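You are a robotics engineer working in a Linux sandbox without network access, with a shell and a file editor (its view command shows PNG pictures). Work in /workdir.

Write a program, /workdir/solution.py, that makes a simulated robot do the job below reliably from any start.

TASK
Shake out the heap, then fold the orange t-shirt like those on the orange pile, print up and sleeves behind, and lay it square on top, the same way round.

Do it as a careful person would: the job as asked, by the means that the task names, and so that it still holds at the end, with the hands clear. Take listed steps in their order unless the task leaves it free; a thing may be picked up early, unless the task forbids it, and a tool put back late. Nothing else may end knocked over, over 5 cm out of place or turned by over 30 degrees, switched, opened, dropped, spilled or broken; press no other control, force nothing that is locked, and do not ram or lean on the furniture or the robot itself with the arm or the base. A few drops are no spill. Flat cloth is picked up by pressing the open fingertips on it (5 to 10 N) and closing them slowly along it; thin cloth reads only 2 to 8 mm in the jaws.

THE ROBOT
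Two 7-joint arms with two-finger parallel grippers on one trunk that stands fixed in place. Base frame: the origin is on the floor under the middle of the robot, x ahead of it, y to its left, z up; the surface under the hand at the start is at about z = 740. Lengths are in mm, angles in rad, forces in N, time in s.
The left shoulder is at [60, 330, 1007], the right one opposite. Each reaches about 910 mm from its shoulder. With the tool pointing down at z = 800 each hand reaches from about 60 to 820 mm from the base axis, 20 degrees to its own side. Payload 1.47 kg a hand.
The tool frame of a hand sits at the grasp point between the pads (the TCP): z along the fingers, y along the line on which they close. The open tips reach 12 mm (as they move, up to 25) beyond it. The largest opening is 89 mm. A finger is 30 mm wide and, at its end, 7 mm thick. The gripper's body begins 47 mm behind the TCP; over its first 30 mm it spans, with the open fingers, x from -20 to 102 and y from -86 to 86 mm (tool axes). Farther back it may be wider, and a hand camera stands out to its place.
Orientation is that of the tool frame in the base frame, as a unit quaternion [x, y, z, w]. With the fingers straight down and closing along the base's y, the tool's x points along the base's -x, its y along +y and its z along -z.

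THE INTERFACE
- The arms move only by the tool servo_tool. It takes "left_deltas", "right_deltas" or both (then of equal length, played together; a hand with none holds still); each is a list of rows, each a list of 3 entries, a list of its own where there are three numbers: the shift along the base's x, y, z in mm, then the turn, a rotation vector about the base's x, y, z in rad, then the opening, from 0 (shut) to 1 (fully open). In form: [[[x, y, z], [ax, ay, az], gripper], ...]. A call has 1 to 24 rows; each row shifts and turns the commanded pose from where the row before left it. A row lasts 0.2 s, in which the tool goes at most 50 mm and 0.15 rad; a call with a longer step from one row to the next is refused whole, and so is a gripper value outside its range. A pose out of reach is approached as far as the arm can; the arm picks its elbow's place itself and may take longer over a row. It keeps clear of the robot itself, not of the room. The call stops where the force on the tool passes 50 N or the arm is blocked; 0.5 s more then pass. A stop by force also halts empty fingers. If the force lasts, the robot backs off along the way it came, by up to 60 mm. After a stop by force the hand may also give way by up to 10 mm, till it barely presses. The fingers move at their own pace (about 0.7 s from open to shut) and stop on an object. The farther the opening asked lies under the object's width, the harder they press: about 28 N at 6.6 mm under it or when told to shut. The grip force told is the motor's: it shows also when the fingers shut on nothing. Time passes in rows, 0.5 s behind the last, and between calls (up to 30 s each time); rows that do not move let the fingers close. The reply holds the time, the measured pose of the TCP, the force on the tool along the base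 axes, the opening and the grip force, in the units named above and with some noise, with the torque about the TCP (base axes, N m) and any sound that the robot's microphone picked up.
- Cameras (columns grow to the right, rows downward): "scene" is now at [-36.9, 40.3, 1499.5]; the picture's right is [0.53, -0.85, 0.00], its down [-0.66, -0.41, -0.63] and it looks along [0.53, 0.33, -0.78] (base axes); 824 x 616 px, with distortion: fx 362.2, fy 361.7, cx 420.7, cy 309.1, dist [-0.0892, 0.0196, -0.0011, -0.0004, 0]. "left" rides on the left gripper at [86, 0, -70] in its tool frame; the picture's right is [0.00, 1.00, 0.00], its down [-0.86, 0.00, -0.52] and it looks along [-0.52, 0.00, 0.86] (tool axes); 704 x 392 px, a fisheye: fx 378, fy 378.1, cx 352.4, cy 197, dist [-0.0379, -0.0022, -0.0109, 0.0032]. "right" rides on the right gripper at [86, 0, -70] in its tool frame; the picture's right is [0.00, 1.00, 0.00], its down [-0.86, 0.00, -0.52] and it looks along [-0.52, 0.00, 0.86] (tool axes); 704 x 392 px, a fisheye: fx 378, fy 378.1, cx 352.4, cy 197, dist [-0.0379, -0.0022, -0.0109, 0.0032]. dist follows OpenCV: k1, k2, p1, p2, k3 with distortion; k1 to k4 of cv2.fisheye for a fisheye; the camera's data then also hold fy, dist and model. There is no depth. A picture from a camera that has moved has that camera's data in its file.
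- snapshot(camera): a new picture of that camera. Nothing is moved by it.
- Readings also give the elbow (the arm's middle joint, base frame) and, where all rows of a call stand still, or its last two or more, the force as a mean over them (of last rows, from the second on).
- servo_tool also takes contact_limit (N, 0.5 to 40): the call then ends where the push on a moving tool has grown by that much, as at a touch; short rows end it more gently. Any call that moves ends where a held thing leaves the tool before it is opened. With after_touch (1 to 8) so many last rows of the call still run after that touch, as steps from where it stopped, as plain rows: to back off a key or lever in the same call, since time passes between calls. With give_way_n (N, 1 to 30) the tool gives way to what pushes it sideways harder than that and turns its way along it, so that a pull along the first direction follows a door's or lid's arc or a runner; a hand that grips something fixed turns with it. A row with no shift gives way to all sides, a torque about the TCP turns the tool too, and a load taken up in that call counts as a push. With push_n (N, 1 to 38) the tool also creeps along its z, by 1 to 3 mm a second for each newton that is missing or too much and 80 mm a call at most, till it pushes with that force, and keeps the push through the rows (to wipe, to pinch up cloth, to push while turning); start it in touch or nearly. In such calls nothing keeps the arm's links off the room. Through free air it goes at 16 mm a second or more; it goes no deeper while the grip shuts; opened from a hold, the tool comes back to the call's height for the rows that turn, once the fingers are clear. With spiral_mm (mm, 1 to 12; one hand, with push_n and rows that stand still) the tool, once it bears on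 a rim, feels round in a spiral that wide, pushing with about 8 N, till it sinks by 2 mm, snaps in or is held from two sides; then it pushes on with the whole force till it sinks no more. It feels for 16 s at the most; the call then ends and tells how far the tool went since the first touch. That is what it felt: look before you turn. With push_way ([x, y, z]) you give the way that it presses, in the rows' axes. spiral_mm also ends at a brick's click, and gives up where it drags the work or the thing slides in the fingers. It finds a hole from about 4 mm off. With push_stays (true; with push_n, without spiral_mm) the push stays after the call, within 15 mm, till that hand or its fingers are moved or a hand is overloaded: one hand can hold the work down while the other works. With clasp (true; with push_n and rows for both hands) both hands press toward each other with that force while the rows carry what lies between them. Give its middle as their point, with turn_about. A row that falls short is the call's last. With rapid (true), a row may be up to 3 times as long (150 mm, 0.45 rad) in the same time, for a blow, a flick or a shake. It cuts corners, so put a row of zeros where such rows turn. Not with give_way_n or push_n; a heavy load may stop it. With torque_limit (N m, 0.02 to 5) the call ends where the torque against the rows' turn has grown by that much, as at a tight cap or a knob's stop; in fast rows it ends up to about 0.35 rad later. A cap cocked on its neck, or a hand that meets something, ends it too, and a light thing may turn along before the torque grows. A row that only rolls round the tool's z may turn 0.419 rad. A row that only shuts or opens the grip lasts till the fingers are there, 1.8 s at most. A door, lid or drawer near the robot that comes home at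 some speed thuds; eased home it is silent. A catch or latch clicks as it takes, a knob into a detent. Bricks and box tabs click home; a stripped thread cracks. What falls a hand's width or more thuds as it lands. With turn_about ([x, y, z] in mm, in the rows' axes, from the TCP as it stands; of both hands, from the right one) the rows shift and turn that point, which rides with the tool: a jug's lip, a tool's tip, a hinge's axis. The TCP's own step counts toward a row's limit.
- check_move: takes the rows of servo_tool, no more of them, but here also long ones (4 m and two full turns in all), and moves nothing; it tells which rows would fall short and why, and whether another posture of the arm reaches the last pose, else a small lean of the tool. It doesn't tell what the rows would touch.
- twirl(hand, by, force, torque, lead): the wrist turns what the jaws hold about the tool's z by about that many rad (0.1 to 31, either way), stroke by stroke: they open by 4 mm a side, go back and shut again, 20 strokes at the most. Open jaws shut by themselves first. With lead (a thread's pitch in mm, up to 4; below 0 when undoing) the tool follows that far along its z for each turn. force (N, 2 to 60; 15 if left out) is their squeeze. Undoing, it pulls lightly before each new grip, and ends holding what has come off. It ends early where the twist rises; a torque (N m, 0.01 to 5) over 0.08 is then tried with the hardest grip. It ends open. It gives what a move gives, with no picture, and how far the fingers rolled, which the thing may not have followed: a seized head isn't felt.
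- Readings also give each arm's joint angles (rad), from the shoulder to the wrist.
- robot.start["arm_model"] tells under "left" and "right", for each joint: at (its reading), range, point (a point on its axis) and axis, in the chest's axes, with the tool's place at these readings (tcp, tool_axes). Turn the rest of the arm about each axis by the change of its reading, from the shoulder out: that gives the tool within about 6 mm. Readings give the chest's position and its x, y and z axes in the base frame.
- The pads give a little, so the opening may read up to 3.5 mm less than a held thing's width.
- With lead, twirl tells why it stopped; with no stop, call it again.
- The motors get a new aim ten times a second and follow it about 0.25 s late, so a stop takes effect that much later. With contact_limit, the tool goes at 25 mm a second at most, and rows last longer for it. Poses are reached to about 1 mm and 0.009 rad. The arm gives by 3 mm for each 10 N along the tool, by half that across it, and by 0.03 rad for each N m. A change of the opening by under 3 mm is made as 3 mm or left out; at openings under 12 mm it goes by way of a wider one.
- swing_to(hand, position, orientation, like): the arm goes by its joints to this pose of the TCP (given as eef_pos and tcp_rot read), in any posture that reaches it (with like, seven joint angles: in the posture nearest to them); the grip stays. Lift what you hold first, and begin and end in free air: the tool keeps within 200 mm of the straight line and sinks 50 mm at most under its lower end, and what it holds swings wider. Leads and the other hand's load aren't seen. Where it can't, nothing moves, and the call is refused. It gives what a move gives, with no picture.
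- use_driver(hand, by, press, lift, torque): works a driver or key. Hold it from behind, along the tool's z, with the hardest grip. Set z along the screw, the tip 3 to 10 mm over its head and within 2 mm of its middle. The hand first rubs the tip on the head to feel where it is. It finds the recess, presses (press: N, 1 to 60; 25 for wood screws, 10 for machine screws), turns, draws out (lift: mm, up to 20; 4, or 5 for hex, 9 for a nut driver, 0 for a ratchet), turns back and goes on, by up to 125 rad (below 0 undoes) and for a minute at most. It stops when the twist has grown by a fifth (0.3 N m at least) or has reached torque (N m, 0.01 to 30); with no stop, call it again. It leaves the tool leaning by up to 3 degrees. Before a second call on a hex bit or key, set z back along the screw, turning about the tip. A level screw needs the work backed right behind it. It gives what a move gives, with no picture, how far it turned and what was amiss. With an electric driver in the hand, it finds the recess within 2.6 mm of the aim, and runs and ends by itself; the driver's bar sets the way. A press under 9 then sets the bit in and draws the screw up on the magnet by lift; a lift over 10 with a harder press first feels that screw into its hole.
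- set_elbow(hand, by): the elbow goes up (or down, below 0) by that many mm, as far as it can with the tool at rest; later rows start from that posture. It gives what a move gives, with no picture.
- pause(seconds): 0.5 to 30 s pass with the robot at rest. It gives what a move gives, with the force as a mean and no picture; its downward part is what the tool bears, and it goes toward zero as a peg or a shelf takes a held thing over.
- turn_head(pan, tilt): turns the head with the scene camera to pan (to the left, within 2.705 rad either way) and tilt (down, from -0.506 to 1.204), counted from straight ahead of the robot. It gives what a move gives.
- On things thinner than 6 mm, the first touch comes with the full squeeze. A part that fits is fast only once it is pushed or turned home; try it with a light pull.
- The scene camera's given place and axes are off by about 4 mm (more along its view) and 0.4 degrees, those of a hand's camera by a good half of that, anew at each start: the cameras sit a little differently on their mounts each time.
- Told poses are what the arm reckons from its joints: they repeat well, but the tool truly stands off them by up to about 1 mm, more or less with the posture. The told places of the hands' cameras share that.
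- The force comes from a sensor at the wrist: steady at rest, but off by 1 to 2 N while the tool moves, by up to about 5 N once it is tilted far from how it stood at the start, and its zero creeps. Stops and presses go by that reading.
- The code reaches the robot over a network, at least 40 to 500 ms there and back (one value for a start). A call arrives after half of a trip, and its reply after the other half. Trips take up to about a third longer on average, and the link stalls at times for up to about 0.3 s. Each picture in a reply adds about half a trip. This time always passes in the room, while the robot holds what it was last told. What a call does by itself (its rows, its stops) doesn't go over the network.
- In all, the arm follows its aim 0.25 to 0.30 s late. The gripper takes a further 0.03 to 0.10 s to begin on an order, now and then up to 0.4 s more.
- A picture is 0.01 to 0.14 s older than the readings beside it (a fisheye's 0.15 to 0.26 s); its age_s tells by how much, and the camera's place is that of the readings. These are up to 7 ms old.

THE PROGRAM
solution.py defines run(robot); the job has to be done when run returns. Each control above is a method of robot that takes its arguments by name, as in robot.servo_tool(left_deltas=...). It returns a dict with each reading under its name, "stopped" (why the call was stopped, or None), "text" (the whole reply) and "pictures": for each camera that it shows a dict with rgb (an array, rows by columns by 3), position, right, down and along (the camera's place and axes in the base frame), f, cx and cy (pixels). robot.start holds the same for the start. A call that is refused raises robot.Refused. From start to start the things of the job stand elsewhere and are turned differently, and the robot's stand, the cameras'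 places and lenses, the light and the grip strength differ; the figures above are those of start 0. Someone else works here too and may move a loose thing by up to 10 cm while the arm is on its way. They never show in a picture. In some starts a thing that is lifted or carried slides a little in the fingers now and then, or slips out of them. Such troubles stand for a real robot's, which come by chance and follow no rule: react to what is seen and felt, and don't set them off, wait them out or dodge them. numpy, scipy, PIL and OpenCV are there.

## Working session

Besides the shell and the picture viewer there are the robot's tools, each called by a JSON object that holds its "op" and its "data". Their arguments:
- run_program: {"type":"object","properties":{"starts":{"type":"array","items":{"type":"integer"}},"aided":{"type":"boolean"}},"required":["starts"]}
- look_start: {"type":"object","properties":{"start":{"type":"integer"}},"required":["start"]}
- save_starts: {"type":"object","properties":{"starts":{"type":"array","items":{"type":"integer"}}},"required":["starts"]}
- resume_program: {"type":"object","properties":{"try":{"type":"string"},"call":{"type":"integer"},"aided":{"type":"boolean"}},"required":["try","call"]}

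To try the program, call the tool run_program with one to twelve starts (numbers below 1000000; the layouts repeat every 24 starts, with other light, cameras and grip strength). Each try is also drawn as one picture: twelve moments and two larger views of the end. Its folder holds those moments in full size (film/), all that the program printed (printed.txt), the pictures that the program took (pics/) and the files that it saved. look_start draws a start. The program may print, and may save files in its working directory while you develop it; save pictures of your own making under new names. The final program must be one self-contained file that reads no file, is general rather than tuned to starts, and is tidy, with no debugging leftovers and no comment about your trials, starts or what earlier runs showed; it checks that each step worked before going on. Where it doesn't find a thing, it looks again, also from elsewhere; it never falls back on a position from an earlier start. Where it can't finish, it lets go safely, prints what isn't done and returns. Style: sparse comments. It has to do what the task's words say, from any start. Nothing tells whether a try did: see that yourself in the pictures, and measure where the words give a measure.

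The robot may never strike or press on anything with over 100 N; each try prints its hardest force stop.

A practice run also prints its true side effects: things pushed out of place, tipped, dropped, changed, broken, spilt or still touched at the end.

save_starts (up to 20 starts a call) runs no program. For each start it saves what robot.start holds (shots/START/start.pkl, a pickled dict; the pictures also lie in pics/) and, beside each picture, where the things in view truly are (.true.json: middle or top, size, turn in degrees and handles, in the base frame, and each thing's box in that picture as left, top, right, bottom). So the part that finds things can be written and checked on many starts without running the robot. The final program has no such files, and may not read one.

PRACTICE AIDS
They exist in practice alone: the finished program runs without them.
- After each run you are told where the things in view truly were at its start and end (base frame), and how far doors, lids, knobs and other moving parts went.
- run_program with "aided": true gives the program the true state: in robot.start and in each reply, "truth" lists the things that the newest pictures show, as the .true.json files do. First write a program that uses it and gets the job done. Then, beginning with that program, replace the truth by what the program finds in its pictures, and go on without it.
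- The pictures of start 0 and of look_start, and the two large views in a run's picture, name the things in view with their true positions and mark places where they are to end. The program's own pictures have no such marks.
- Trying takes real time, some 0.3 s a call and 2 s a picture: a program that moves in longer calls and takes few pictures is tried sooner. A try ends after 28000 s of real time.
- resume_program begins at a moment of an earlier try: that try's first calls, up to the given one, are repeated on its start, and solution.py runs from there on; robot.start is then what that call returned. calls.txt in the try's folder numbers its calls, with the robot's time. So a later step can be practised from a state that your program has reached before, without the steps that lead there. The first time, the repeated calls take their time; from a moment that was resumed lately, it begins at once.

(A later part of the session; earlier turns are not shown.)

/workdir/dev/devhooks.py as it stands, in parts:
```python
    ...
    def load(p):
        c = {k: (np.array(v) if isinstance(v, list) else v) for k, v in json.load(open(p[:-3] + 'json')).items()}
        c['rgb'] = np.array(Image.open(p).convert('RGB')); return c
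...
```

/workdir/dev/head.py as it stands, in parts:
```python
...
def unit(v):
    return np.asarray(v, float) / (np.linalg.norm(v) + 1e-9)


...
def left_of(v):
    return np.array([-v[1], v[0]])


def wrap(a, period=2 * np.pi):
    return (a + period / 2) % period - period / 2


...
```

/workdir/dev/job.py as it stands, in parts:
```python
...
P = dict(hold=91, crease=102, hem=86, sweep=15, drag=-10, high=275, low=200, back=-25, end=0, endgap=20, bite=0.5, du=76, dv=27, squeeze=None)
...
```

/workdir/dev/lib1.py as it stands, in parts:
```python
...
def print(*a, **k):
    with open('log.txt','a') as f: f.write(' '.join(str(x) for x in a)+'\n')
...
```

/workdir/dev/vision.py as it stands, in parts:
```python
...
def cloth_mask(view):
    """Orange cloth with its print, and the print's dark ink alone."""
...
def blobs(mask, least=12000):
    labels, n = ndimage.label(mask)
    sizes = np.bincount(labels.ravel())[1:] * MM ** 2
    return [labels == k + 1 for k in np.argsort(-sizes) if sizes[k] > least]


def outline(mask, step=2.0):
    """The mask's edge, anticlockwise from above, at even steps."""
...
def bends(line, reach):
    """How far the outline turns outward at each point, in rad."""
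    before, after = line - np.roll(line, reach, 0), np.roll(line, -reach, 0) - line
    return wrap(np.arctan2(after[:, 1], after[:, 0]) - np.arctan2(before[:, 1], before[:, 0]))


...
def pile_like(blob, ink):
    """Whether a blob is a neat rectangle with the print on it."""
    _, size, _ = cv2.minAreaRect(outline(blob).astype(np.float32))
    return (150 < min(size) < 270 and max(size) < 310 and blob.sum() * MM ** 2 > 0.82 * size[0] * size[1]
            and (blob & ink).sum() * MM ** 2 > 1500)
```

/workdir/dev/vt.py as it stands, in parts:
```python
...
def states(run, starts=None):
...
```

View /tmp/v.png

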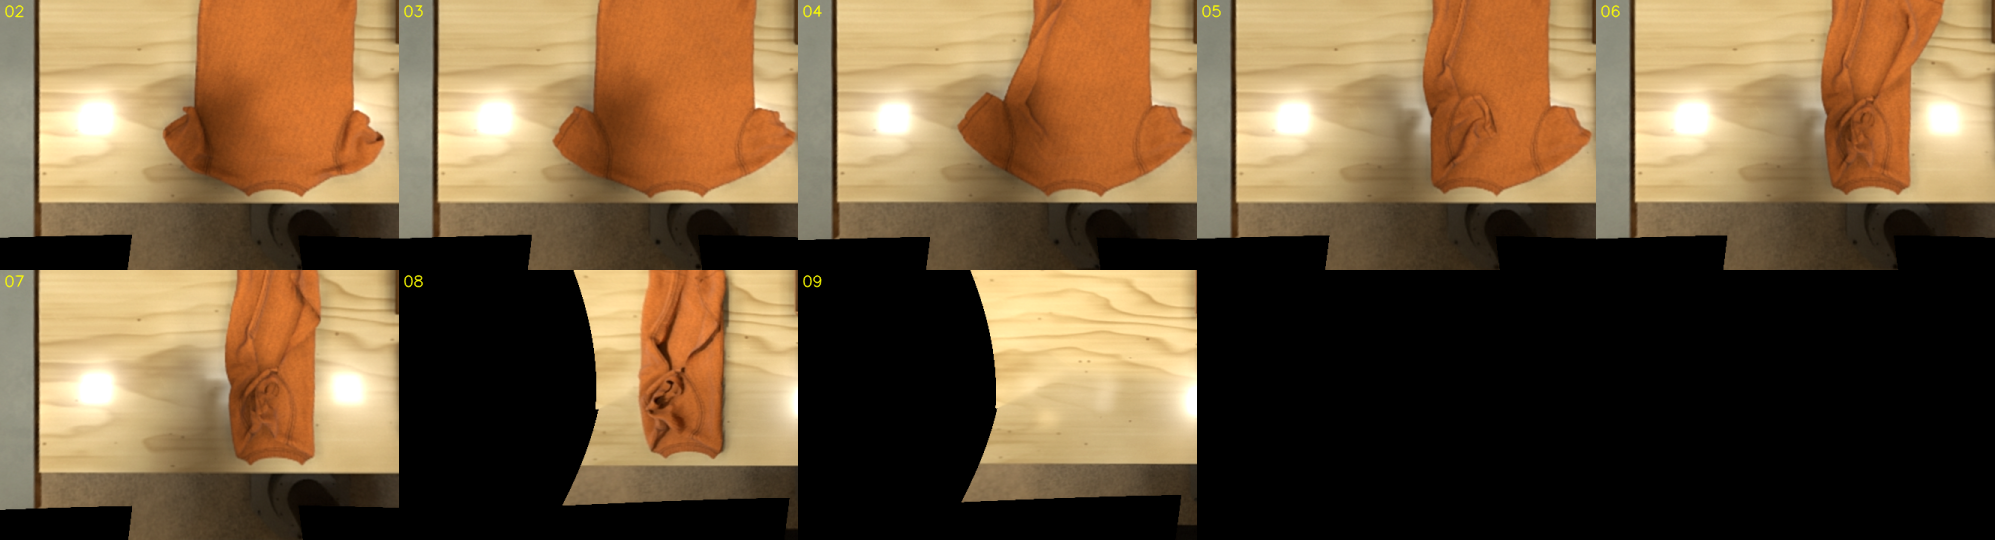

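```bash
cd /workdir/runs; for s in 2 6 18 7 11; do echo == $s; grep -E "pile|drape|TROUBLE|flat " 012_start$s/log.txt | cut -c1-160; grep edges 012_start$s/log.txt | tail -1; t=$(grep " pile " 012_start$s/log.txt | cut -d/ -f1); awk -v t=$t '$1>t+0.6' 012_start$s/calls.log | head -4 | cut -c1-260; done
```

```text
== 2
91/929 flat [156 156 156 156 155 154] [208 205] 430 -0.0296 -0.251
213/1758 pile [389.88  41.21] [220 180] 2.48
227/1841 TROUBLE the pinch is empty
210/1750 edges 1 [280.04 442.28] [92 90 80 85 87 89 91 98 107 111] [78 76 75 75 76 77 78 89 83 73]
216.2 1762 | l [329 519 844] q [-1.1, -0.4, 0.6, 2.8, 0.3, 0.5, 0.5] F [-0.4, 0.4, 0.3] w 44.1 g 0.0 | r [289 383 843] q [-1.5, -1.3, 2.0, 0.9, 1.3, 1.3, 2.3] F [0.2, -0.2, 0.2] w 44.8 g 0.1 
217.8 1767 | l [329 518 775] q [-1.0, -0.1, 0.4, 2.9, -0.4, 0.2, 1.0] F [-0.3, 0.4, 0.2] w 44.1 g 0.0 | r [290 382 776] q [-1.4, -1.4, 2.0, 0.9, 1.3, 1.2, 2.3] F [-0.2, 0.3, 0.3] w 44.8 g 0.1 
219.8 1785 | l [338 517 770] q [-1.0, -0.0, 0.4, 2.8, -0.5, 0.2, 1.1] F [-1.2, 0.3, 5.8] w 0.8 g 0.0 | r [298 381 771] q [-1.5, -1.4, 2.0, 0.9, 1.3, 1.2, 2.3] F [0.1, 0.9, 6.3] w 4.2 g 10.4 
226.6 1841 | l [338 517 770] q [-1.0, -0.0, 0.4, 2.8, -0.5, 0.2, 1.1] F [-0.1, 0.6, 1.0] w 0.0 g 22.6 | r [299 381 772] q [-1.5, -1.4, 2.0, 0.9, 1.3, 1.2, 2.3] F [0.8, -0.4, 1.3] w 4.9 g 3.8 
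== 6
106/1025 flat [156 156 156 157 156 155] [227 235] 428 -0.0337 -0.149
204/1679 pile [437.69  65.44] [217 178] 7.99
219/1782 TROUBLE the pinch is empty
200/1670 edges 1 [328.09 465.82] [93 96 95 99 104 108 113 119 121 125] [87 79 68 72 74 77 79 77 91 93]
208.2 1682 | l [369 546 844] q [-1.7, -0.4, 1.2, 2.7, 0.5, 0.6, 0.4] F [-0.5, 0.0, 0.3] w 44.8 g 0.1 | r [344 391 844] q [-1.6, -1.2, 2.2, 1.0, 1.2, 1.1, 2.3] F [0.5, -0.3, -0.9] w 44.3 g 0.0 
209.7 1687 | l [369 546 774] q [-2.3, -0.2, 1.9, 2.7, 0.4, 0.2, 0.5] F [-0.1, -0.2, 0.4] w 44.8 g 0.0 | r [343 391 775] q [-1.6, -1.3, 2.2, 1.0, 1.3, 1.0, 2.2] F [0.6, -0.1, -1.0] w 44.3 g 0.1 
211.9 1711 | l [377 546 770] q [-2.4, -0.3, 2.0, 2.7, 0.4, 0.2, 0.5] F [-2.0, -0.5, 7.8] w 2.4 g 4.2 | r [350 390 770] q [-1.6, -1.3, 2.3, 0.9, 1.3, 1.0, 2.2] F [-0.5, -0.9, 5.3] w 2.4 g 11.3 
219.0 1782 | l [377 546 771] q [-2.4, -0.3, 2.0, 2.7, 0.4, 0.2, 0.5] F [-0.3, -0.1, 2.0] w 0.0 g 0.3 | r [350 390 770] q [-1.6, -1.3, 2.2, 0.9, 1.3, 1.0, 2.2] F [0.6, -0.2, -0.3] w 2.7 g 5.1 
== 18
98/1013 flat [155 155 156 153 154 154] [197 189] 429 -0.0372 -0.0798
230/1854 pile [402.65 -61.79] [218 178] 3.84
238/1897 TROUBLE the pinch is empty
225/1846 edges 1 [264.33 321.04] [98 87 73 71 72 71 66 61 54 46] [81 85 88 91 96 102 109 116 121 123]
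232.5 1857 | l [299 404 843] q [-0.4, -0.7, 0.3, 3.0, 0.0, 0.7, 1.2] F [0.3, 0.4, -0.6] w 44.8 g 0.1 | r [286 261 844] q [-1.1, -1.1, 1.9, 1.6, 1.2, 1.2, 2.1] F [0.4, 0.7, 0.2] w 44.8 g 0.0 
233.8 1861 | l [300 404 775] q [-0.6, -0.4, 0.5, 3.1, -0.1, 0.3, 1.3] F [0.1, 0.5, 0.3] w 44.8 g 0.0 | r [285 260 774] q [-1.1, -1.2, 2.0, 1.6, 1.3, 1.1, 2.0] F [-0.6, 0.1, -0.2] w 44.8 g 0.1 
235.9 1878 | l [309 404 770] q [-0.7, -0.3, 0.5, 3.1, -0.1, 0.3, 1.3] F [-1.4, 0.5, 6.8] w 1.5 g 3.2 | r [294 261 771] q [-1.1, -1.2, 2.0, 1.6, 1.4, 1.1, 2.0] F [1.1, 1.2, 7.4] w 5.2 g 16.6 
238.2 1897 | l [309 404 771] q [-0.7, -0.3, 0.5, 3.1, -0.1, 0.3, 1.3] F [-0.2, 0.2, 1.1] w 0.8 g 26.9 | r [295 261 771] q [-1.1, -1.2, 2.0, 1.6, 1.4, 1.1, 2.0] F [1.1, 0.5, 7.4] w 4.3 g 26.8 
== 7
96/1007 flat [156 154 152 156 155 155] [218 198] 426 -0.071 -0.283
204/1703 pile [405.59  40.12] [180 218] -6.1
213/1746 drape 144 8.81 33.2
214/1766 TROUBLE stopped in row 2 (left hand): the arm was blocked (arm near the other arm); the commanded pose is now the measured one
200/1694 edges 1 [271.8  499.12] [79 82 83 90 96 101 110 122 121 116] [87 85 83 81 82 84 89 89 90 83]
208.1 1708 | l [320 564 843] q [-0.9, -0.3, 0.2, 2.8, -0.0, 0.5, 0.5] F [-0.2, -0.3, 0.2] w 44.4 g 0.1 | r [276 423 846] q [-1.6, -1.1, 2.5, 1.0, 1.0, 0.8, 2.3] F [-0.7, 0.5, 0.2] w 44.4 g 0.1 
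210.5 1720 | l [321 565 775] q [-0.9, -0.0, 0.1, 2.8, -0.4, 0.2, 0.8] F [-0.2, -0.1, 0.2] w 44.4 g 0.0 | r [277 423 776] q [-1.6, -1.2, 2.6, 1.0, 1.0, 0.8, 2.2] F [-0.9, 0.2, 0.4] w 44.4 g 0.0 
212.6 1746 | l [328 564 771] q [-0.9, 0.0, 0.1, 2.8, -0.5, 0.2, 0.9] F [-1.0, 0.2, 5.6] w 3.6 g 8.4 | r [284 423 774] q [-1.6, -1.2, 2.6, 1.0, 1.1, 0.8, 2.2] F [-1.3, 0.8, 7.1] w 4.1 g 27.1 
214.2 1766 | l [327 566 775] q [-0.9, -0.0, 0.2, 2.8, -0.2, 0.3, 0.7] F [-0.8, -0.8, -0.2] w 3.2 g 7.4 | r [286 421 776] q [-1.6, -1.2, 2.5, 1.0, 1.1, 0.8, 2.2] F [-0.5, 0.8, 0.6] w 4.1 g 28.0 stopped in row 2 (left hand): the arm was blocked (arm near the oth
== 11
109/1112 flat [158 157 155 151 153 157] [210 187] 425 -0.0339 -0.197
237/1889 pile [355.83  50.86] [217 178] 0.961
248/1938 drape 128 4.13 33.8
232/1882 edges 1 [221.09 467.63] [67 81 87 90 93 99 104 107 116 115] [86 85 83 79 78 82 85 85 82 79]
240.7 1894 | l [261 526 842] q [-0.6, -0.6, -0.2, 3.0, -0.3, 0.6, 0.8] F [-0.5, 0.5, -0.5] w 43.9 g 0.2 | r [232 399 844] q [-1.4, -1.3, 2.0, 0.9, 1.3, 1.3, 2.3] F [0.2, -0.3, 0.2] w 44.5 g 0.0 
242.9 1900 | l [262 527 774] q [-0.0, -0.3, -1.0, 3.0, -1.1, 0.4, 1.3] F [-0.3, -0.3, 0.0] w 43.9 g 0.0 | r [233 399 775] q [-1.4, -1.4, 2.0, 0.9, 1.3, 1.2, 2.3] F [0.0, -0.2, 0.3] w 44.5 g 0.1 
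245.1 1917 | l [270 525 770] q [0.0, -0.3, -0.9, 2.9, -1.1, 0.3, 1.4] F [-1.9, -0.4, 6.6] w 2.7 g 4.8 | r [240 399 770] q [-1.4, -1.4, 2.0, 0.9, 1.3, 1.2, 2.3] F [-0.5, 1.9, 6.0] w 3.7 g 7.5 
247.7 1938 | l [270 524 771] q [0.0, -0.3, -0.9, 3.0, -1.1, 0.3, 1.4] F [0.1, -0.5, 2.2] w 2.0 g 27.8 | r [239 399 772] q [-1.4, -1.4, 2.0, 0.9, 1.3, 1.2, 2.3] F [0.8, 0.2, 1.2] w 2.7 g 27.9 
```

```bash
cd /workdir/runs; for s in 0 1; do echo == $s; grep -B3 -A1 stopped 012_start$s/calls.log | cut -c1-330 | head -14; done; echo == 23; grep -E "TROUBLE|pinch" 012_start23/log.txt; t=$(grep TROUBLE 012_start23/log.txt | head -1| cut -d/ -f1); awk -v t=$t '$1>t-14 && $1<t+1' 012_start23/calls.log | cut -c1-270; python3 - <<'E'
import pickle
s=pickle.load(open('/workdir/shots/0/start.pkl','rb'))
for h in ('left','right'):
    m=s['arm_model'][h]
    print(h, m if not isinstance(m,dict) else {k:(v if k!='joints' else [(j['range'],j['point'],j['axis'],j['at']) for j in v]) for k,v in m.items()})
E
```

```text
== 0
93.1 1058 | l [382 776 854] q [-0.8, 0.4, -0.2, 1.9, 0.1, 0.9, -1.0] F [-0.2, -0.1, 0.2] w 35.1 g 0.1 | r [ 300 -250 1050] q [-0.1, -0.8, 0.3, 2.4, 0.2, 1.5, -0.5] F [-0.1, 0.0, 0.2] w 38.2 g 0.2 
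95.2 1063 | l [ 403  460 1195] q [-0.7, -0.7, 0.1, 2.2, 0.4, 1.2, -0.6] F [0.7, 0.3, 0.0] w 88.9 g 0.0 | r [ 300 -250 1050] q [-0.1, -0.8, 0.3, 2.4, 0.2, 1.5, -0.5] F [-0.1, -0.1, 0.1] w 38.2 g 0.1 
97.0 1067 | l [ 365  461 1217] q [-0.7, -0.5, 0.2, 1.8, 0.2, 1.7, -0.5] F [0.2, 0.2, 0.1] w 88.9 g 0.0 | r [ 300 -250 1050] q [-0.1, -0.8, 0.3, 2.4, 0.2, 1.5, -0.5] F [-0.1, 0.1, 0.1] w 38.2 g 0.0 
101.7 1078 | l [366 739 886] q [-2.0, 0.5, 1.2, 2.0, -0.6, 1.0, -0.7] F [-4.0, 1.1, -3.1] w 39.8 g 0.1 | r [335 260 867] q [-1.1, -1.1, 2.0, 1.5, 0.5, 1.0, 1.0] F [-0.2, -0.4, -3.1] w 38.2 g 0.0 stopped in row 7 (left hand): the arm was blocked (arm near the other arm); the commanded pose is now the measured one
102.8 1079 | l [372 737 891] q [-2.0, 0.5, 1.2, 2.0, -0.6, 1.0, -0.8] F [0.1, 0.2, 0.1] w 39.8 g 0.2 | r [336 260 875] q [-1.1, -1.1, 1.9, 1.5, 0.5, 1.0, 1.0] F [-0.1, 0.3, 0.0] w 38.2 g 0.0 
--
129.6 1293 | l [ 365  461 1218] q [-2.4, 0.7, 2.5, 1.8, -0.4, 1.8, 0.1] F [-0.2, 0.1, 0.3] w 88.9 g 0.0 | r [ 300 -251 1050] q [-0.0, -0.8, 0.2, 2.4, 0.2, 1.5, -0.5] F [-0.1, 0.2, 0.1] w 38.2 g 0.1 
134.2 1302 | l [375 739 887] q [-2.1, 0.9, 1.5, 1.9, -0.9, 1.2, -0.3] F [0.1, 0.0, 0.3] w 46.4 g 0.0 | r [296 275 871] q [-1.0, -0.9, 2.1, 1.6, 0.1, 0.8, 1.3] F [0.0, 0.1, -0.1] w 38.2 g 0.1 
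136.6 1306 | l [375 748 878] q [-2.1, 0.9, 1.4, 1.9, -0.9, 1.2, -0.3] F [0.2, 0.0, 0.1] w 40.6 g 0.0 | r [296 275 871] q [-1.0, -0.9, 2.1, 1.6, 0.1, 0.8, 1.3] F [0.1, 0.2, 0.1] w 38.2 g 0.0 
137.6 1308 | l [375 747 878] q [-2.1, 0.9, 1.4, 1.9, -0.9, 1.2, -0.3] F [0.0, 0.4, 0.0] w 40.6 g 0.0 | r [296 275 871] q [-1.0, -0.9, 2.1, 1.6, 0.1, 0.8, 1.3] F [0.1, 0.2, 0.0] w 38.2 g 0.1 stopped in row 1 (left hand): the arm was blocked (arm near the other arm); the commanded pose is now the measured one
138.7 1310 | l [375 748 878] q [-2.1, 0.9, 1.4, 1.9, -0.9, 1.2, -0.3] F [0.0, 0.4, -0.1] w 40.6 g 0.0 | r [296 275 871] q [-1.0, -0.9, 2.1, 1.6, 0.1, 0.8, 1.3] F [0.1, 0.2, 0.1] w 38.2 g 0.1 
== 1
146.9 1403 | l [ 404  453 1196] q [-0.8, -0.7, 0.2, 2.2, 0.5, 1.3, -0.7] F [-0.6, 1.0, 0.3] w 88.9 g 0.0 | r [ 299 -250 1050] q [-0.2, -0.8, 0.3, 2.4, 0.2, 1.5, -0.6] F [0.1, 0.1, -0.3] w 38.4 g 0.1 
148.7 1406 | l [ 365  452 1217] q [-0.9, -0.5, 0.3, 1.8, 0.2, 1.7, -0.6] F [-0.8, 0.1, 0.2] w 88.9 g 0.0 | r [ 300 -250 1049] q [-0.2, -0.8, 0.3, 2.4, 0.2, 1.5, -0.6] F [0.1, 0.1, -0.1] w 38.4 g 0.0 
154.1 1415 | l [384 750 857] q [-2.0, 1.0, 1.4, 1.9, -1.0, 1.2, 0.0] F [-0.6, 0.3, 0.1] w 39.9 g 0.0 | r [378 298 855] q [-1.2, -1.3, 1.9, 1.3, 0.5, 0.9, 1.2] F [-1.7, 0.2, 0.5] w 38.4 g 0.0 
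155.0 1417 | l [384 750 857] q [-2.0, 1.0, 1.4, 1.9, -1.0, 1.2, 0.0] F [-0.2, 0.2, 0.1] w 39.9 g 0.0 | r [378 298 855] q [-1.2, -1.3, 1.9, 1.3, 0.5, 0.9, 1.2] F [-1.8, 0.1, 0.8] w 38.4 g 0.1 stopped in row 1 (left hand): the arm was blocked (arm near the other arm); the commanded pose is now the measured one
156.1 1418 | l [383 750 870] q [-2.0, 0.9, 1.4, 1.9, -1.0, 1.3, 0.0] F [-0.8, 0.3, -0.2] w 39.9 g 0.0 | r [378 298 870] q [-1.2, -1.3, 1.9, 1.3, 0.5, 0.9, 1.1] F [-1.8, 0.2, 0.6] w 38.4 g 0.0 
== 23
30/373 pinch [[2.5 11.8]]
59/741 pinch [[3.6 27.9] [3.6 7.9]]
84/987 pinch [[3.2 27.7]]
105/1161 pinch [[3.2 27.7] [5.5 3]]
131/1465 pinch [[4 17.1]]
157/1621 pinch [[0 22.9] [0 22.9]]
157/1621 TROUBLE the pinch is empty
168/1665 pinch [[4 8]]
143.4 1599 | l [436 771 854] q [-0.9, 0.5, 0.0, 1.7, 0.0, 0.9, -0.9] F [0.0, 0.1, -0.9] w 35.5 g 0.1 | r [ 300 -250 1050] q [-0.4, -0.9, 0.5, 2.4, 0.4, 1.6, -0.7] F [0.1, 0.3, 0.3] w 38.4 g 0.1 
145.3 1602 | l [ 457  483 1196] q [-0.7, -0.5, 0.2, 2.1, 0.4, 1.1, -0.7] F [0.1, 0.2, -0.1] w 88.7 g 0.1 | r [ 300 -250 1050] q [-0.4, -0.9, 0.5, 2.4, 0.4, 1.6, -0.7] F [-0.1, 0.1, 0.0] w 38.4 g 0.1 
146.5 1606 | l [ 418  483 1218] q [-0.8, -0.3, 0.2, 1.7, 0.2, 1.7, -0.5] F [0.0, 0.2, -0.2] w 88.7 g 0.1 | r [ 300 -250 1050] q [-0.4, -0.9, 0.5, 2.4, 0.4, 1.6, -0.7] F [-0.1, 0.2, 0.2] w 38.4 g 0.0 
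151.7 1613 | l [436 756 848] q [-1.7, 0.8, 1.1, 1.7, -0.8, 1.1, -0.3] F [-0.1, 0.2, -0.2] w 40.5 g 0.1 | r [393 306 843] q [-1.6, -1.1, 2.6, 1.0, -0.3, 1.1, 1.6] F [0.7, 0.7, 0.0] w 38.4 g 0.0 
153.6 1616 | l [435 764 839] q [-1.8, 0.9, 1.2, 1.7, -0.9, 1.2, -0.2] F [0.0, 0.3, -0.3] w 40.5 g 0.1 | r [392 307 843] q [-1.6, -1.1, 2.6, 1.0, -0.3, 1.1, 1.6] F [0.6, 0.2, -0.6] w 38.4 g 0.1 
155.0 1618 | l [436 763 805] q [-1.8, 1.3, 1.5, 1.7, -1.4, 1.5, -0.1] F [0.3, 0.0, -0.1] w 40.5 g 0.1 | r [392 306 841] q [-1.6, -1.1, 2.6, 1.0, -0.3, 1.1, 1.6] F [0.8, 0.1, -0.6] w 38.4 g 0.0 
157.0 1621 | l [436 757 795] q [-1.8, 1.3, 1.5, 1.7, -1.4, 1.5, -0.0] F [0.0, 0.2, -0.2] w 0.0 g 22.9 | r [392 312 830] q [-1.6, -1.1, 2.6, 1.0, -0.3, 1.1, 1.6] F [0.6, 0.2, -0.8] w 0.0 g 22.9 
left {'at': [-0.93462, -0.3941, 0.25761, 2.04081, 0.09826, 1.48388, 2.43822], 'range': [[-3.05433, 3.05433], [-2.02458, 2.05949], [-3.05433, 3.05433], [-0.05236, 3.15905], [-3.05433, 3.05433], [-1.65806, 3.10669], [-3.05433, 3.05433]], 'point': [[60.0, 330.0, 0.0], [60.0, 330.0, 0.0], [-6.9, 239.5, 270.5], [31.8, 269.2, 290.0], [301.8, 488.8, 337.0], [301.8, 488.8, 337.0], [359.7, 538.0, 240.0]], 'axis': [[0.0, 0.0, -1.0], [-0.8044, 0.5942, 0.0], [0.2282, 0.3089, -0.9233], [-0.638, 0.7638, 0.0979], [-0.759, -0.6452, 0.0872], [-0.6476, 0.762, 0.0002], [0.0004, 0.0, 1.0]], 'slides': [False, False, False, False, False, False, False], 'tcp': [359.6, 538.0, 90.2], 'tool_axes': [[-1.0, -0.0011, 0.0004], [-0.0011, 1.0, 0.0], [-0.0004, 0.0, -1.0]]}
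right {'at': [0.55606, 0.18937, 0.17959, 1.57429, -0.03403, 1.38213, -2.40297], 'range': [[-3.05433, 3.05433], [-2.02458, 2.05949], [-3.05433, 3.05433], [-0.05236, 3.15905], [-3.05433, 3.05433], [-1.65806, 3.10669], [-3.05433, 3.05433]], 'point': [[60.0, -330.0, 0.0], [60.0, -330.0, 0.0], [106.8, -300.9, 287.8], [145.0, -266.1, 278.0], [406.2, -31.7, 289.5], [406.2, -31.7, 289.5], [462.3, 19.4, 192.4]], 'axis': [[0.0, 0.0, 1.0], [-0.5279, 0.8493, 0.0], [0.1599, 0.0994, 0.9821], [-0.6684, 0.743, 0.0336], [0.7258, 0.6615, -0.1886], [-0.6736, 0.7391, 0.0001], [-0.0009, -0.0007, -1.0]], 'slides': [False, False, False, False, False, False, False], 'tcp': [462.1, 19.3, 42.6], 'tool_axes': [[-1.0, -0.0004, 0.0009], [-0.0004, 1.0, -0.0007], [-0.0009, -0.0007, -1.0]]}
```

```bash
cd /workdir/dev; cat > fk.py <<'E'
import pickle,re,numpy as np
from scipy.spatial.transform import Rotation as R
M=pickle.load(open('/workdir/shots/0/start.pkl','rb'))['arm_model']
def fk(h,q):
    m=M[h]; P=np.array(m['point']+[m['tcp']],float); A=np.array(m['axis'],float)
    for i in range(7):
        r=R.from_rotvec(A[i]*(q[i]-m['at'][i])); P[i+1:]=P[i]+r.apply(P[i+1:]-P[i]); A[i+1:]=r.apply(A[i+1:]) if i<6 else A[i+1:]
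    return P+[0,0,1007]
def seg(a,b): return np.linspace(a,b,20)
def parse(l):
    return [(dict(l='left',r='right')[h],eval('['+q+']')) for h,p,q in re.findall(r'\| (\w) \[([^\]]*)\] q \[([^\]]*)\]',l)]
def show(l):
    Ps=[fk(h,q) for h,q in parse(l)]
    S=[[seg(P[1],P[3]),seg(P[3],P[4]),seg(P[4],P[7])] for P in Ps]
    D=np.array([[np.linalg.norm(a[:,None]-b,axis=2).min() for b in S[1]] for a in S[0]])
    print(l.split()[0],*[f"E{P[3].astype(int)} W{P[4].astype(int)} T{P[7].astype(int)}" for P in Ps],D.astype(int).tolist(),'STOP' if 'stopped' in l else '')
if __name__=='__main__':
    import sys
    for l in open(f'/workdir/runs/{sys.argv[1]}/calls.log'):
        if float(sys.argv[2])<=float(l.split()[0])<=float(sys.argv[3]): show(l)
E
python3 fk.py 012_start0 95 103; python3 fk.py 012_start1 148 156;  python3 fk.py 012_start23 146 158; python3 fk.py 012_start7 200 215; python3 fk.py 012_start4 54 90; python3 fk.py 012_start4 176 215
```

```text
95.2 E[ -50  230 1264] W[ 226  421 1365] T[ 406  467 1185] E[-112 -297 1247] W[ 229 -245 1305] T[ 310 -240 1060] [[531, 512, 553], [531, 512, 553], [802, 669, 669]] 
97.0 E[  -6  260 1288] W[ 270  402 1451] T[ 377  431 1218] E[-112 -297 1247] W[ 229 -245 1305] T[ 310 -240 1060] [[569, 535, 558], [569, 535, 558], [823, 664, 664]] 
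101.7 E[  39  493 1255] W[ 299  694 1132] T[365 742 887] E[ -20  -66 1120] W[ 182  209 1041] T[341 238 840] [[420, 175, 175], [578, 382, 382], [825, 507, 502]] STOP
102.8 E[  39  493 1255] W[ 299  694 1132] T[365 742 887] E[ -17  -67 1124] W[ 202  201 1073] T[378 231 887] [[422, 203, 203], [578, 380, 380], [825, 506, 499]] 
148.7 E[  12  244 1288] W[ 277  411 1446] T[ 371  459 1211] E[-108 -279 1247] W[ 237 -263 1305] T[ 318 -266 1060] [[539, 518, 555], [539, 518, 555], [816, 690, 690]] 
154.1 E[   2  580 1157] W[ 315  723 1087] T[405 732 845] E[   2  -44 1068] W[ 207  235 1017] T[406 285 860] [[384, 175, 175], [630, 418, 418], [829, 504, 446]] 
155.0 E[   2  580 1157] W[ 315  723 1087] T[405 732 845] E[   2  -44 1068] W[ 207  235 1017] T[406 285 860] [[384, 175, 175], [630, 418, 418], [829, 504, 446]] STOP
146.5 E[  41  295 1302] W[ 312  475 1434] T[ 402  493 1193] E[-115 -228 1225] W[ 228 -223 1299] T[ 298 -224 1050] [[552, 523, 551], [552, 523, 551], [849, 715, 715]] 
151.7 E[  77  560 1194] W[ 368  733 1103] T[448 769 860] E[  95  -49 1099] W[ 231  265 1025] T[406 297 838] [[392, 184, 184], [617, 372, 372], [829, 494, 471]] 
153.6 E[  52  576 1174] W[ 346  751 1095] T[417 778 848] E[  95  -49 1099] W[ 231  265 1025] T[406 297 838] [[392, 184, 184], [631, 387, 387], [839, 504, 479]] 
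155.0 E[  46  617 1081] W[ 377  734 1066] T[442 763 818] E[  95  -49 1099] W[ 231  265 1025] T[406 297 838] [[392, 184, 184], [669, 397, 397], [833, 492, 461]] 
157.0 E[  46  617 1081] W[ 377  734 1066] T[442 763 818] E[  95  -49 1099] W[ 231  265 1025] T[406 297 838] [[392, 184, 184], [669, 397, 397], [833, 492, 461]] 
200.2 E[  24  320 1302] W[ 307  478 1436] T[ 407  524 1202] E[  60 -574 1177] W[ 267 -315 1292] T[ 303 -271 1040] [[659, 680, 649], [715, 681, 678], [936, 807, 807]] 
202.7 E[-106  235 1234] W[ 196   64 1281] T[ 367   34 1091] E[  60 -574 1177] W[ 267 -315 1292] T[ 303 -271 1040] [[625, 668, 645], [499, 386, 381], [473, 377, 316]] 
204.2 E[ -60  249 1267] W[ 211   47 1358] T[ 312    4 1125] E[  60 -574 1177] W[ 267 -315 1292] T[ 303 -271 1040] [[635, 653, 643], [538, 373, 373], [435, 344, 286]] 
208.1 E[  44  294 1302] W[ 237  477 1072] T[311 558 839] E[  99  -50 1102] W[ 256  257 1040] T[313 425 852] [[369, 207, 209], [402, 207, 191], [546, 223, 123]] 
210.5 E[  96  367 1299] W[ 227  502 1003] T[309 573 768] E[  95  -41 1071] W[231 264 965] T[263 414 757] [[378, 187, 188], [467, 234, 215], [563, 240, 158]] 
212.6 E[  96  367 1299] W[ 227  502 1003] T[310 570 768] E[  95  -41 1071] W[231 264 965] T[255 422 762] [[378, 187, 188], [467, 234, 211], [563, 240, 149]] 
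214.2 E[ 100  363 1299] W[ 243  484 1003] T[309 540 759] E[  99  -42 1073] W[256 257 980] T[304 414 781] [[379, 208, 210], [462, 222, 195], [551, 228, 118]] STOP
58.6 E[ 165  453 1256] W[ 335  728 1120] T[380 804 878] E[ 211  -91 1101] W[ 298  241 1033] T[449 368 867] [[457, 245, 245], [568, 334, 334], [829, 495, 428]] 
60.7 E[ 197  486 1219] W[329 722 995] T[360 780 745] E[ 223  -83 1040] W[336 229 928] T[495 318 744] [[445, 303, 304], [597, 407, 407], [813, 497, 473]] 
63.1 E[ 197  486 1219] W[329 722 995] T[360 780 745] E[ 223  -83 1040] W[355 230 957] T[526 326 788] [[445, 311, 311], [597, 394, 394], [813, 493, 468]] 
66.7 E[   1  292 1296] W[ 164  601 1323] T[ 196  650 1071] E[ 180 -223 1257] W[ 205  109 1363] T[ 206  206 1123] [[547, 281, 200], [547, 281, 249], [828, 495, 427]] 
70.2 E[ 258  444 1197] W[ 510  620 1028] T[574 681 785] E[ 309 -183 1079] W[ 512   94 1009] T[585 199 785] [[575, 463, 463], [640, 461, 461], [831, 527, 469]] 
73.4 E[ 240  434 1219] W[ 517  623 1114] T[582 682 871] E[ 301 -187 1107] W[ 528   80 1094] T[604 168 864] [[578, 471, 471], [634, 467, 467], [839, 543, 503]] 
76.5 E[ -62  246 1264] W[ 214  435 1366] T[ 391  484 1184] E[  83 -588 1152] W[ 264 -323 1295] T[ 296 -251 1049] [[633, 657, 620], [642, 657, 640], [860, 764, 746]] 
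78.4 E[   5  292 1297] W[ 273  476 1431] T[ 358  503 1189] E[  83 -588 1152] W[ 264 -323 1295] T[ 296 -251 1049] [[654, 668, 625], [689, 668, 654], [904, 810, 770]] 
82.9 E[ 194  421 1256] W[ 447  595 1085] T[518 643 842] E[ 208  -82 1079] W[ 277  259 1035] T[305 400 820] [[444, 208, 208], [534, 273, 273], [718, 379, 313]] 
85.4 E[ 213  435 1238] W[ 434  586 1010] T[485 620 760] E[ 211  -77 1050] W[252 256 951] T[249 388 729] [[437, 210, 210], [546, 312, 312], [701, 380, 328]] 
87.7 E[ 213  435 1238] W[ 434  586 1010] T[505 634 767] E[ 211  -77 1050] W[277 259 975] T[290 405 762] [[437, 222, 222], [546, 293, 293], [701, 364, 298]] 
177.5 E[ -92  257 1252] W[ 148   26 1363] T[ 234  -27 1125] E[  60 -574 1177] W[ 267 -315 1292] T[ 294 -237 1047] [[639, 677, 613], [511, 369, 368], [369, 324, 231]] 
181.5 E[ -61  168 1225] W[ 189  364 1077] T[252 457 845] E[  69  -87 1178] W[ 207  227 1104] T[249 359 886] [[291, 193, 172], [291, 119, 107], [477, 140, 77]] 
185.0 E[-101  390 1249] W[ 160  441 1021] T[248 471 780] E[  64  -69 1151] W[ 174  242 1036] T[207 372 815] [[424, 146, 136], [484, 198, 166], [536, 200, 97]] 
187.4 E[ -70  401 1264] W[ 172  430 1012] T[238 456 764] E[  63  -56 1125] W[174 242 979] T[208 349 747] [[404, 146, 146], [473, 191, 185], [512, 190, 112]] 
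192.2 E[ 138  440 1272] W[ 405  530 1480] T[ 491  489 1240] E[ 117 -135 1224] W[ 302  147 1320] T[ 444  360 1288] [[515, 338, 300], [577, 330, 225], [728, 390, 139]] 
196.9 E[  68  378 1300] W[ 319  187 1454] T[ 374   95 1219] E[ 100 -350 1301] W[ 336 -134 1445] T[ 376  -41 1207] [[660, 597, 507], [601, 322, 305], [524, 296, 137]] 
200.8 E[  -6  515 1230] W[ 141  213 1330] T[ 181   86 1109] E[  73 -481 1263] W[ 179 -147 1285] T[ 202  -45 1048] [[660, 565, 403], [637, 365, 352], [445, 290, 146]] 
203.2 E[  -6  515 1230] W[ 140  196 1226] T[169  89 993] E[  72 -506 1246] W[ 163 -167 1234] T[ 181  -40 1010] [[660, 556, 389], [576, 364, 314], [434, 333, 131]] 
207.3 E[ 103  300 1299] W[ 323  149 1071] T[407  73 839] E[  90 -239 1288] W[ 318  -95 1063] T[390 -31 824] [[539, 480, 482], [488, 245, 238], [498, 232, 107]] 
210.2 E[ 108  309 1299] W[ 391  189 1129] T[462 133 887] E[  93 -243 1289] W[ 364  -91 1127] T[437 -20 889] [[553, 490, 496], [522, 282, 270], [549, 276, 155]] 
212.6 E[  49  424 1289] W[ 139   86 1321] T[ 278    4 1119] E[  84 -572 1177] W[ 265 -294 1292] T[ 296 -247 1040] [[660, 713, 625], [527, 402, 401], [415, 342, 263]] 
214.6 E[  70  398 1296] W[ 196   85 1391] T[ 274    1 1160] E[  84 -572 1177] W[ 265 -294 1292] T[ 296 -247 1040] [[660, 703, 625], [582, 398, 398], [423, 323, 267]] 
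```

```bash
cd /workdir/dev; cat > t_hem.py <<'E'
from vt import *
def hem_point(line, held):
    far=np.argmax(np.linalg.norm(line-held,axis=1)); near=np.argmax(np.linalg.norm(line-line[far],axis=1))
    axis=unit(line[far]-line[near])
    along,aside=((line-line[near])@np.array([axis,left_of(axis)]).T).T
    bend=np.where((along>45)&(along<150),bends(line,9),0)
    k=np.argmin(bend)
    side=np.sign(wrap(near-k,len(line)))
    if bend[k]>-0.45: return far,near,None,bend[k]
    return np.argmax(along+0.8*side*aside),near,k,bend[k]
def extra(s,v):
    cloth,ink=cloth_mask(v)
    b=[x for x in blobs(cloth) if not pile_like(x,ink)][0]; line=outline(b)
    r,n,k,bb=hem_point(line,line[np.argmax(line[:,1])])
    print(s['run'],s['start'],s['n'],round(bb,2),int(np.linalg.norm(line[r]-line[n])),end=' | ')
    L=[(line[r]+np.array([[-12,-12],[12,-12],[12,12],[-12,12]]),(255,0,255))]
    if k is not None: L.append((line[k]+np.array([[-8,-8],[8,-8],[8,8],[-8,8]]),(0,255,255)))
    return L,[]
S=[s for r in ('008','012') for s in states(r) if s['tag']=='hang']
print(len(S))
show(S,7,0.55,size=(420,720),extra=extra)
E
python3 t_hem.py; head -8 /workdir/runs/008_start3/log.txt
```

```text
26
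008 3 3 -1.18 479 | 008 8 3 -1.04 432 | 008 12 3 -1.24 486 | 008 15 3 -1.48 473 | 012 0 3 -0.89 440 | 012 0 5 -0.08 470 | 012 0 7 -0.31 455 | 012 1 3 -1.05 472 | 012 1 5 -0.24 505 | 012 1 7 -0.66 457 | 012 2 3 -1.16 450 | 012 4 3 -1.0 462 | 012 5 3 -1.03 470 | 012 5 5 -0.07 454 | 012 5 7 -1.18 485 | 012 6 3 -1.0 437 | 012 7 3 -1.23 458 | 012 10 3 -1.16 467 | 012 10 5 -0.25 464 | 012 10 7 -0.5 448 | 012 11 3 -1.18 441 | 012 13 3 -1.07 468 | 012 18 3 -1.18 450 | 012 23 3 -1.68 480 | 012 23 5 -1.09 454 | 012 23 7 -0.32 487 | 4/10 view 1
4/10 survey 345 802 30 740
27/163 view 2
27/163 truth heap [[557 489 750] [522 578 745] [495 491 741] [499 393 745]] [462 448 750] 0.27 792
49/348 view 3
49/348 truth hang [[511 336 785] [576 198 744] [529 205 755] [533 659 755]] [443 433 742] 0.45 788
49/348 collar 98.6 11.1 1.14 [[0.397 96] [0.587 96]]
65/444 diagonal 453 [-0.1 -0.6 -0.3]
```

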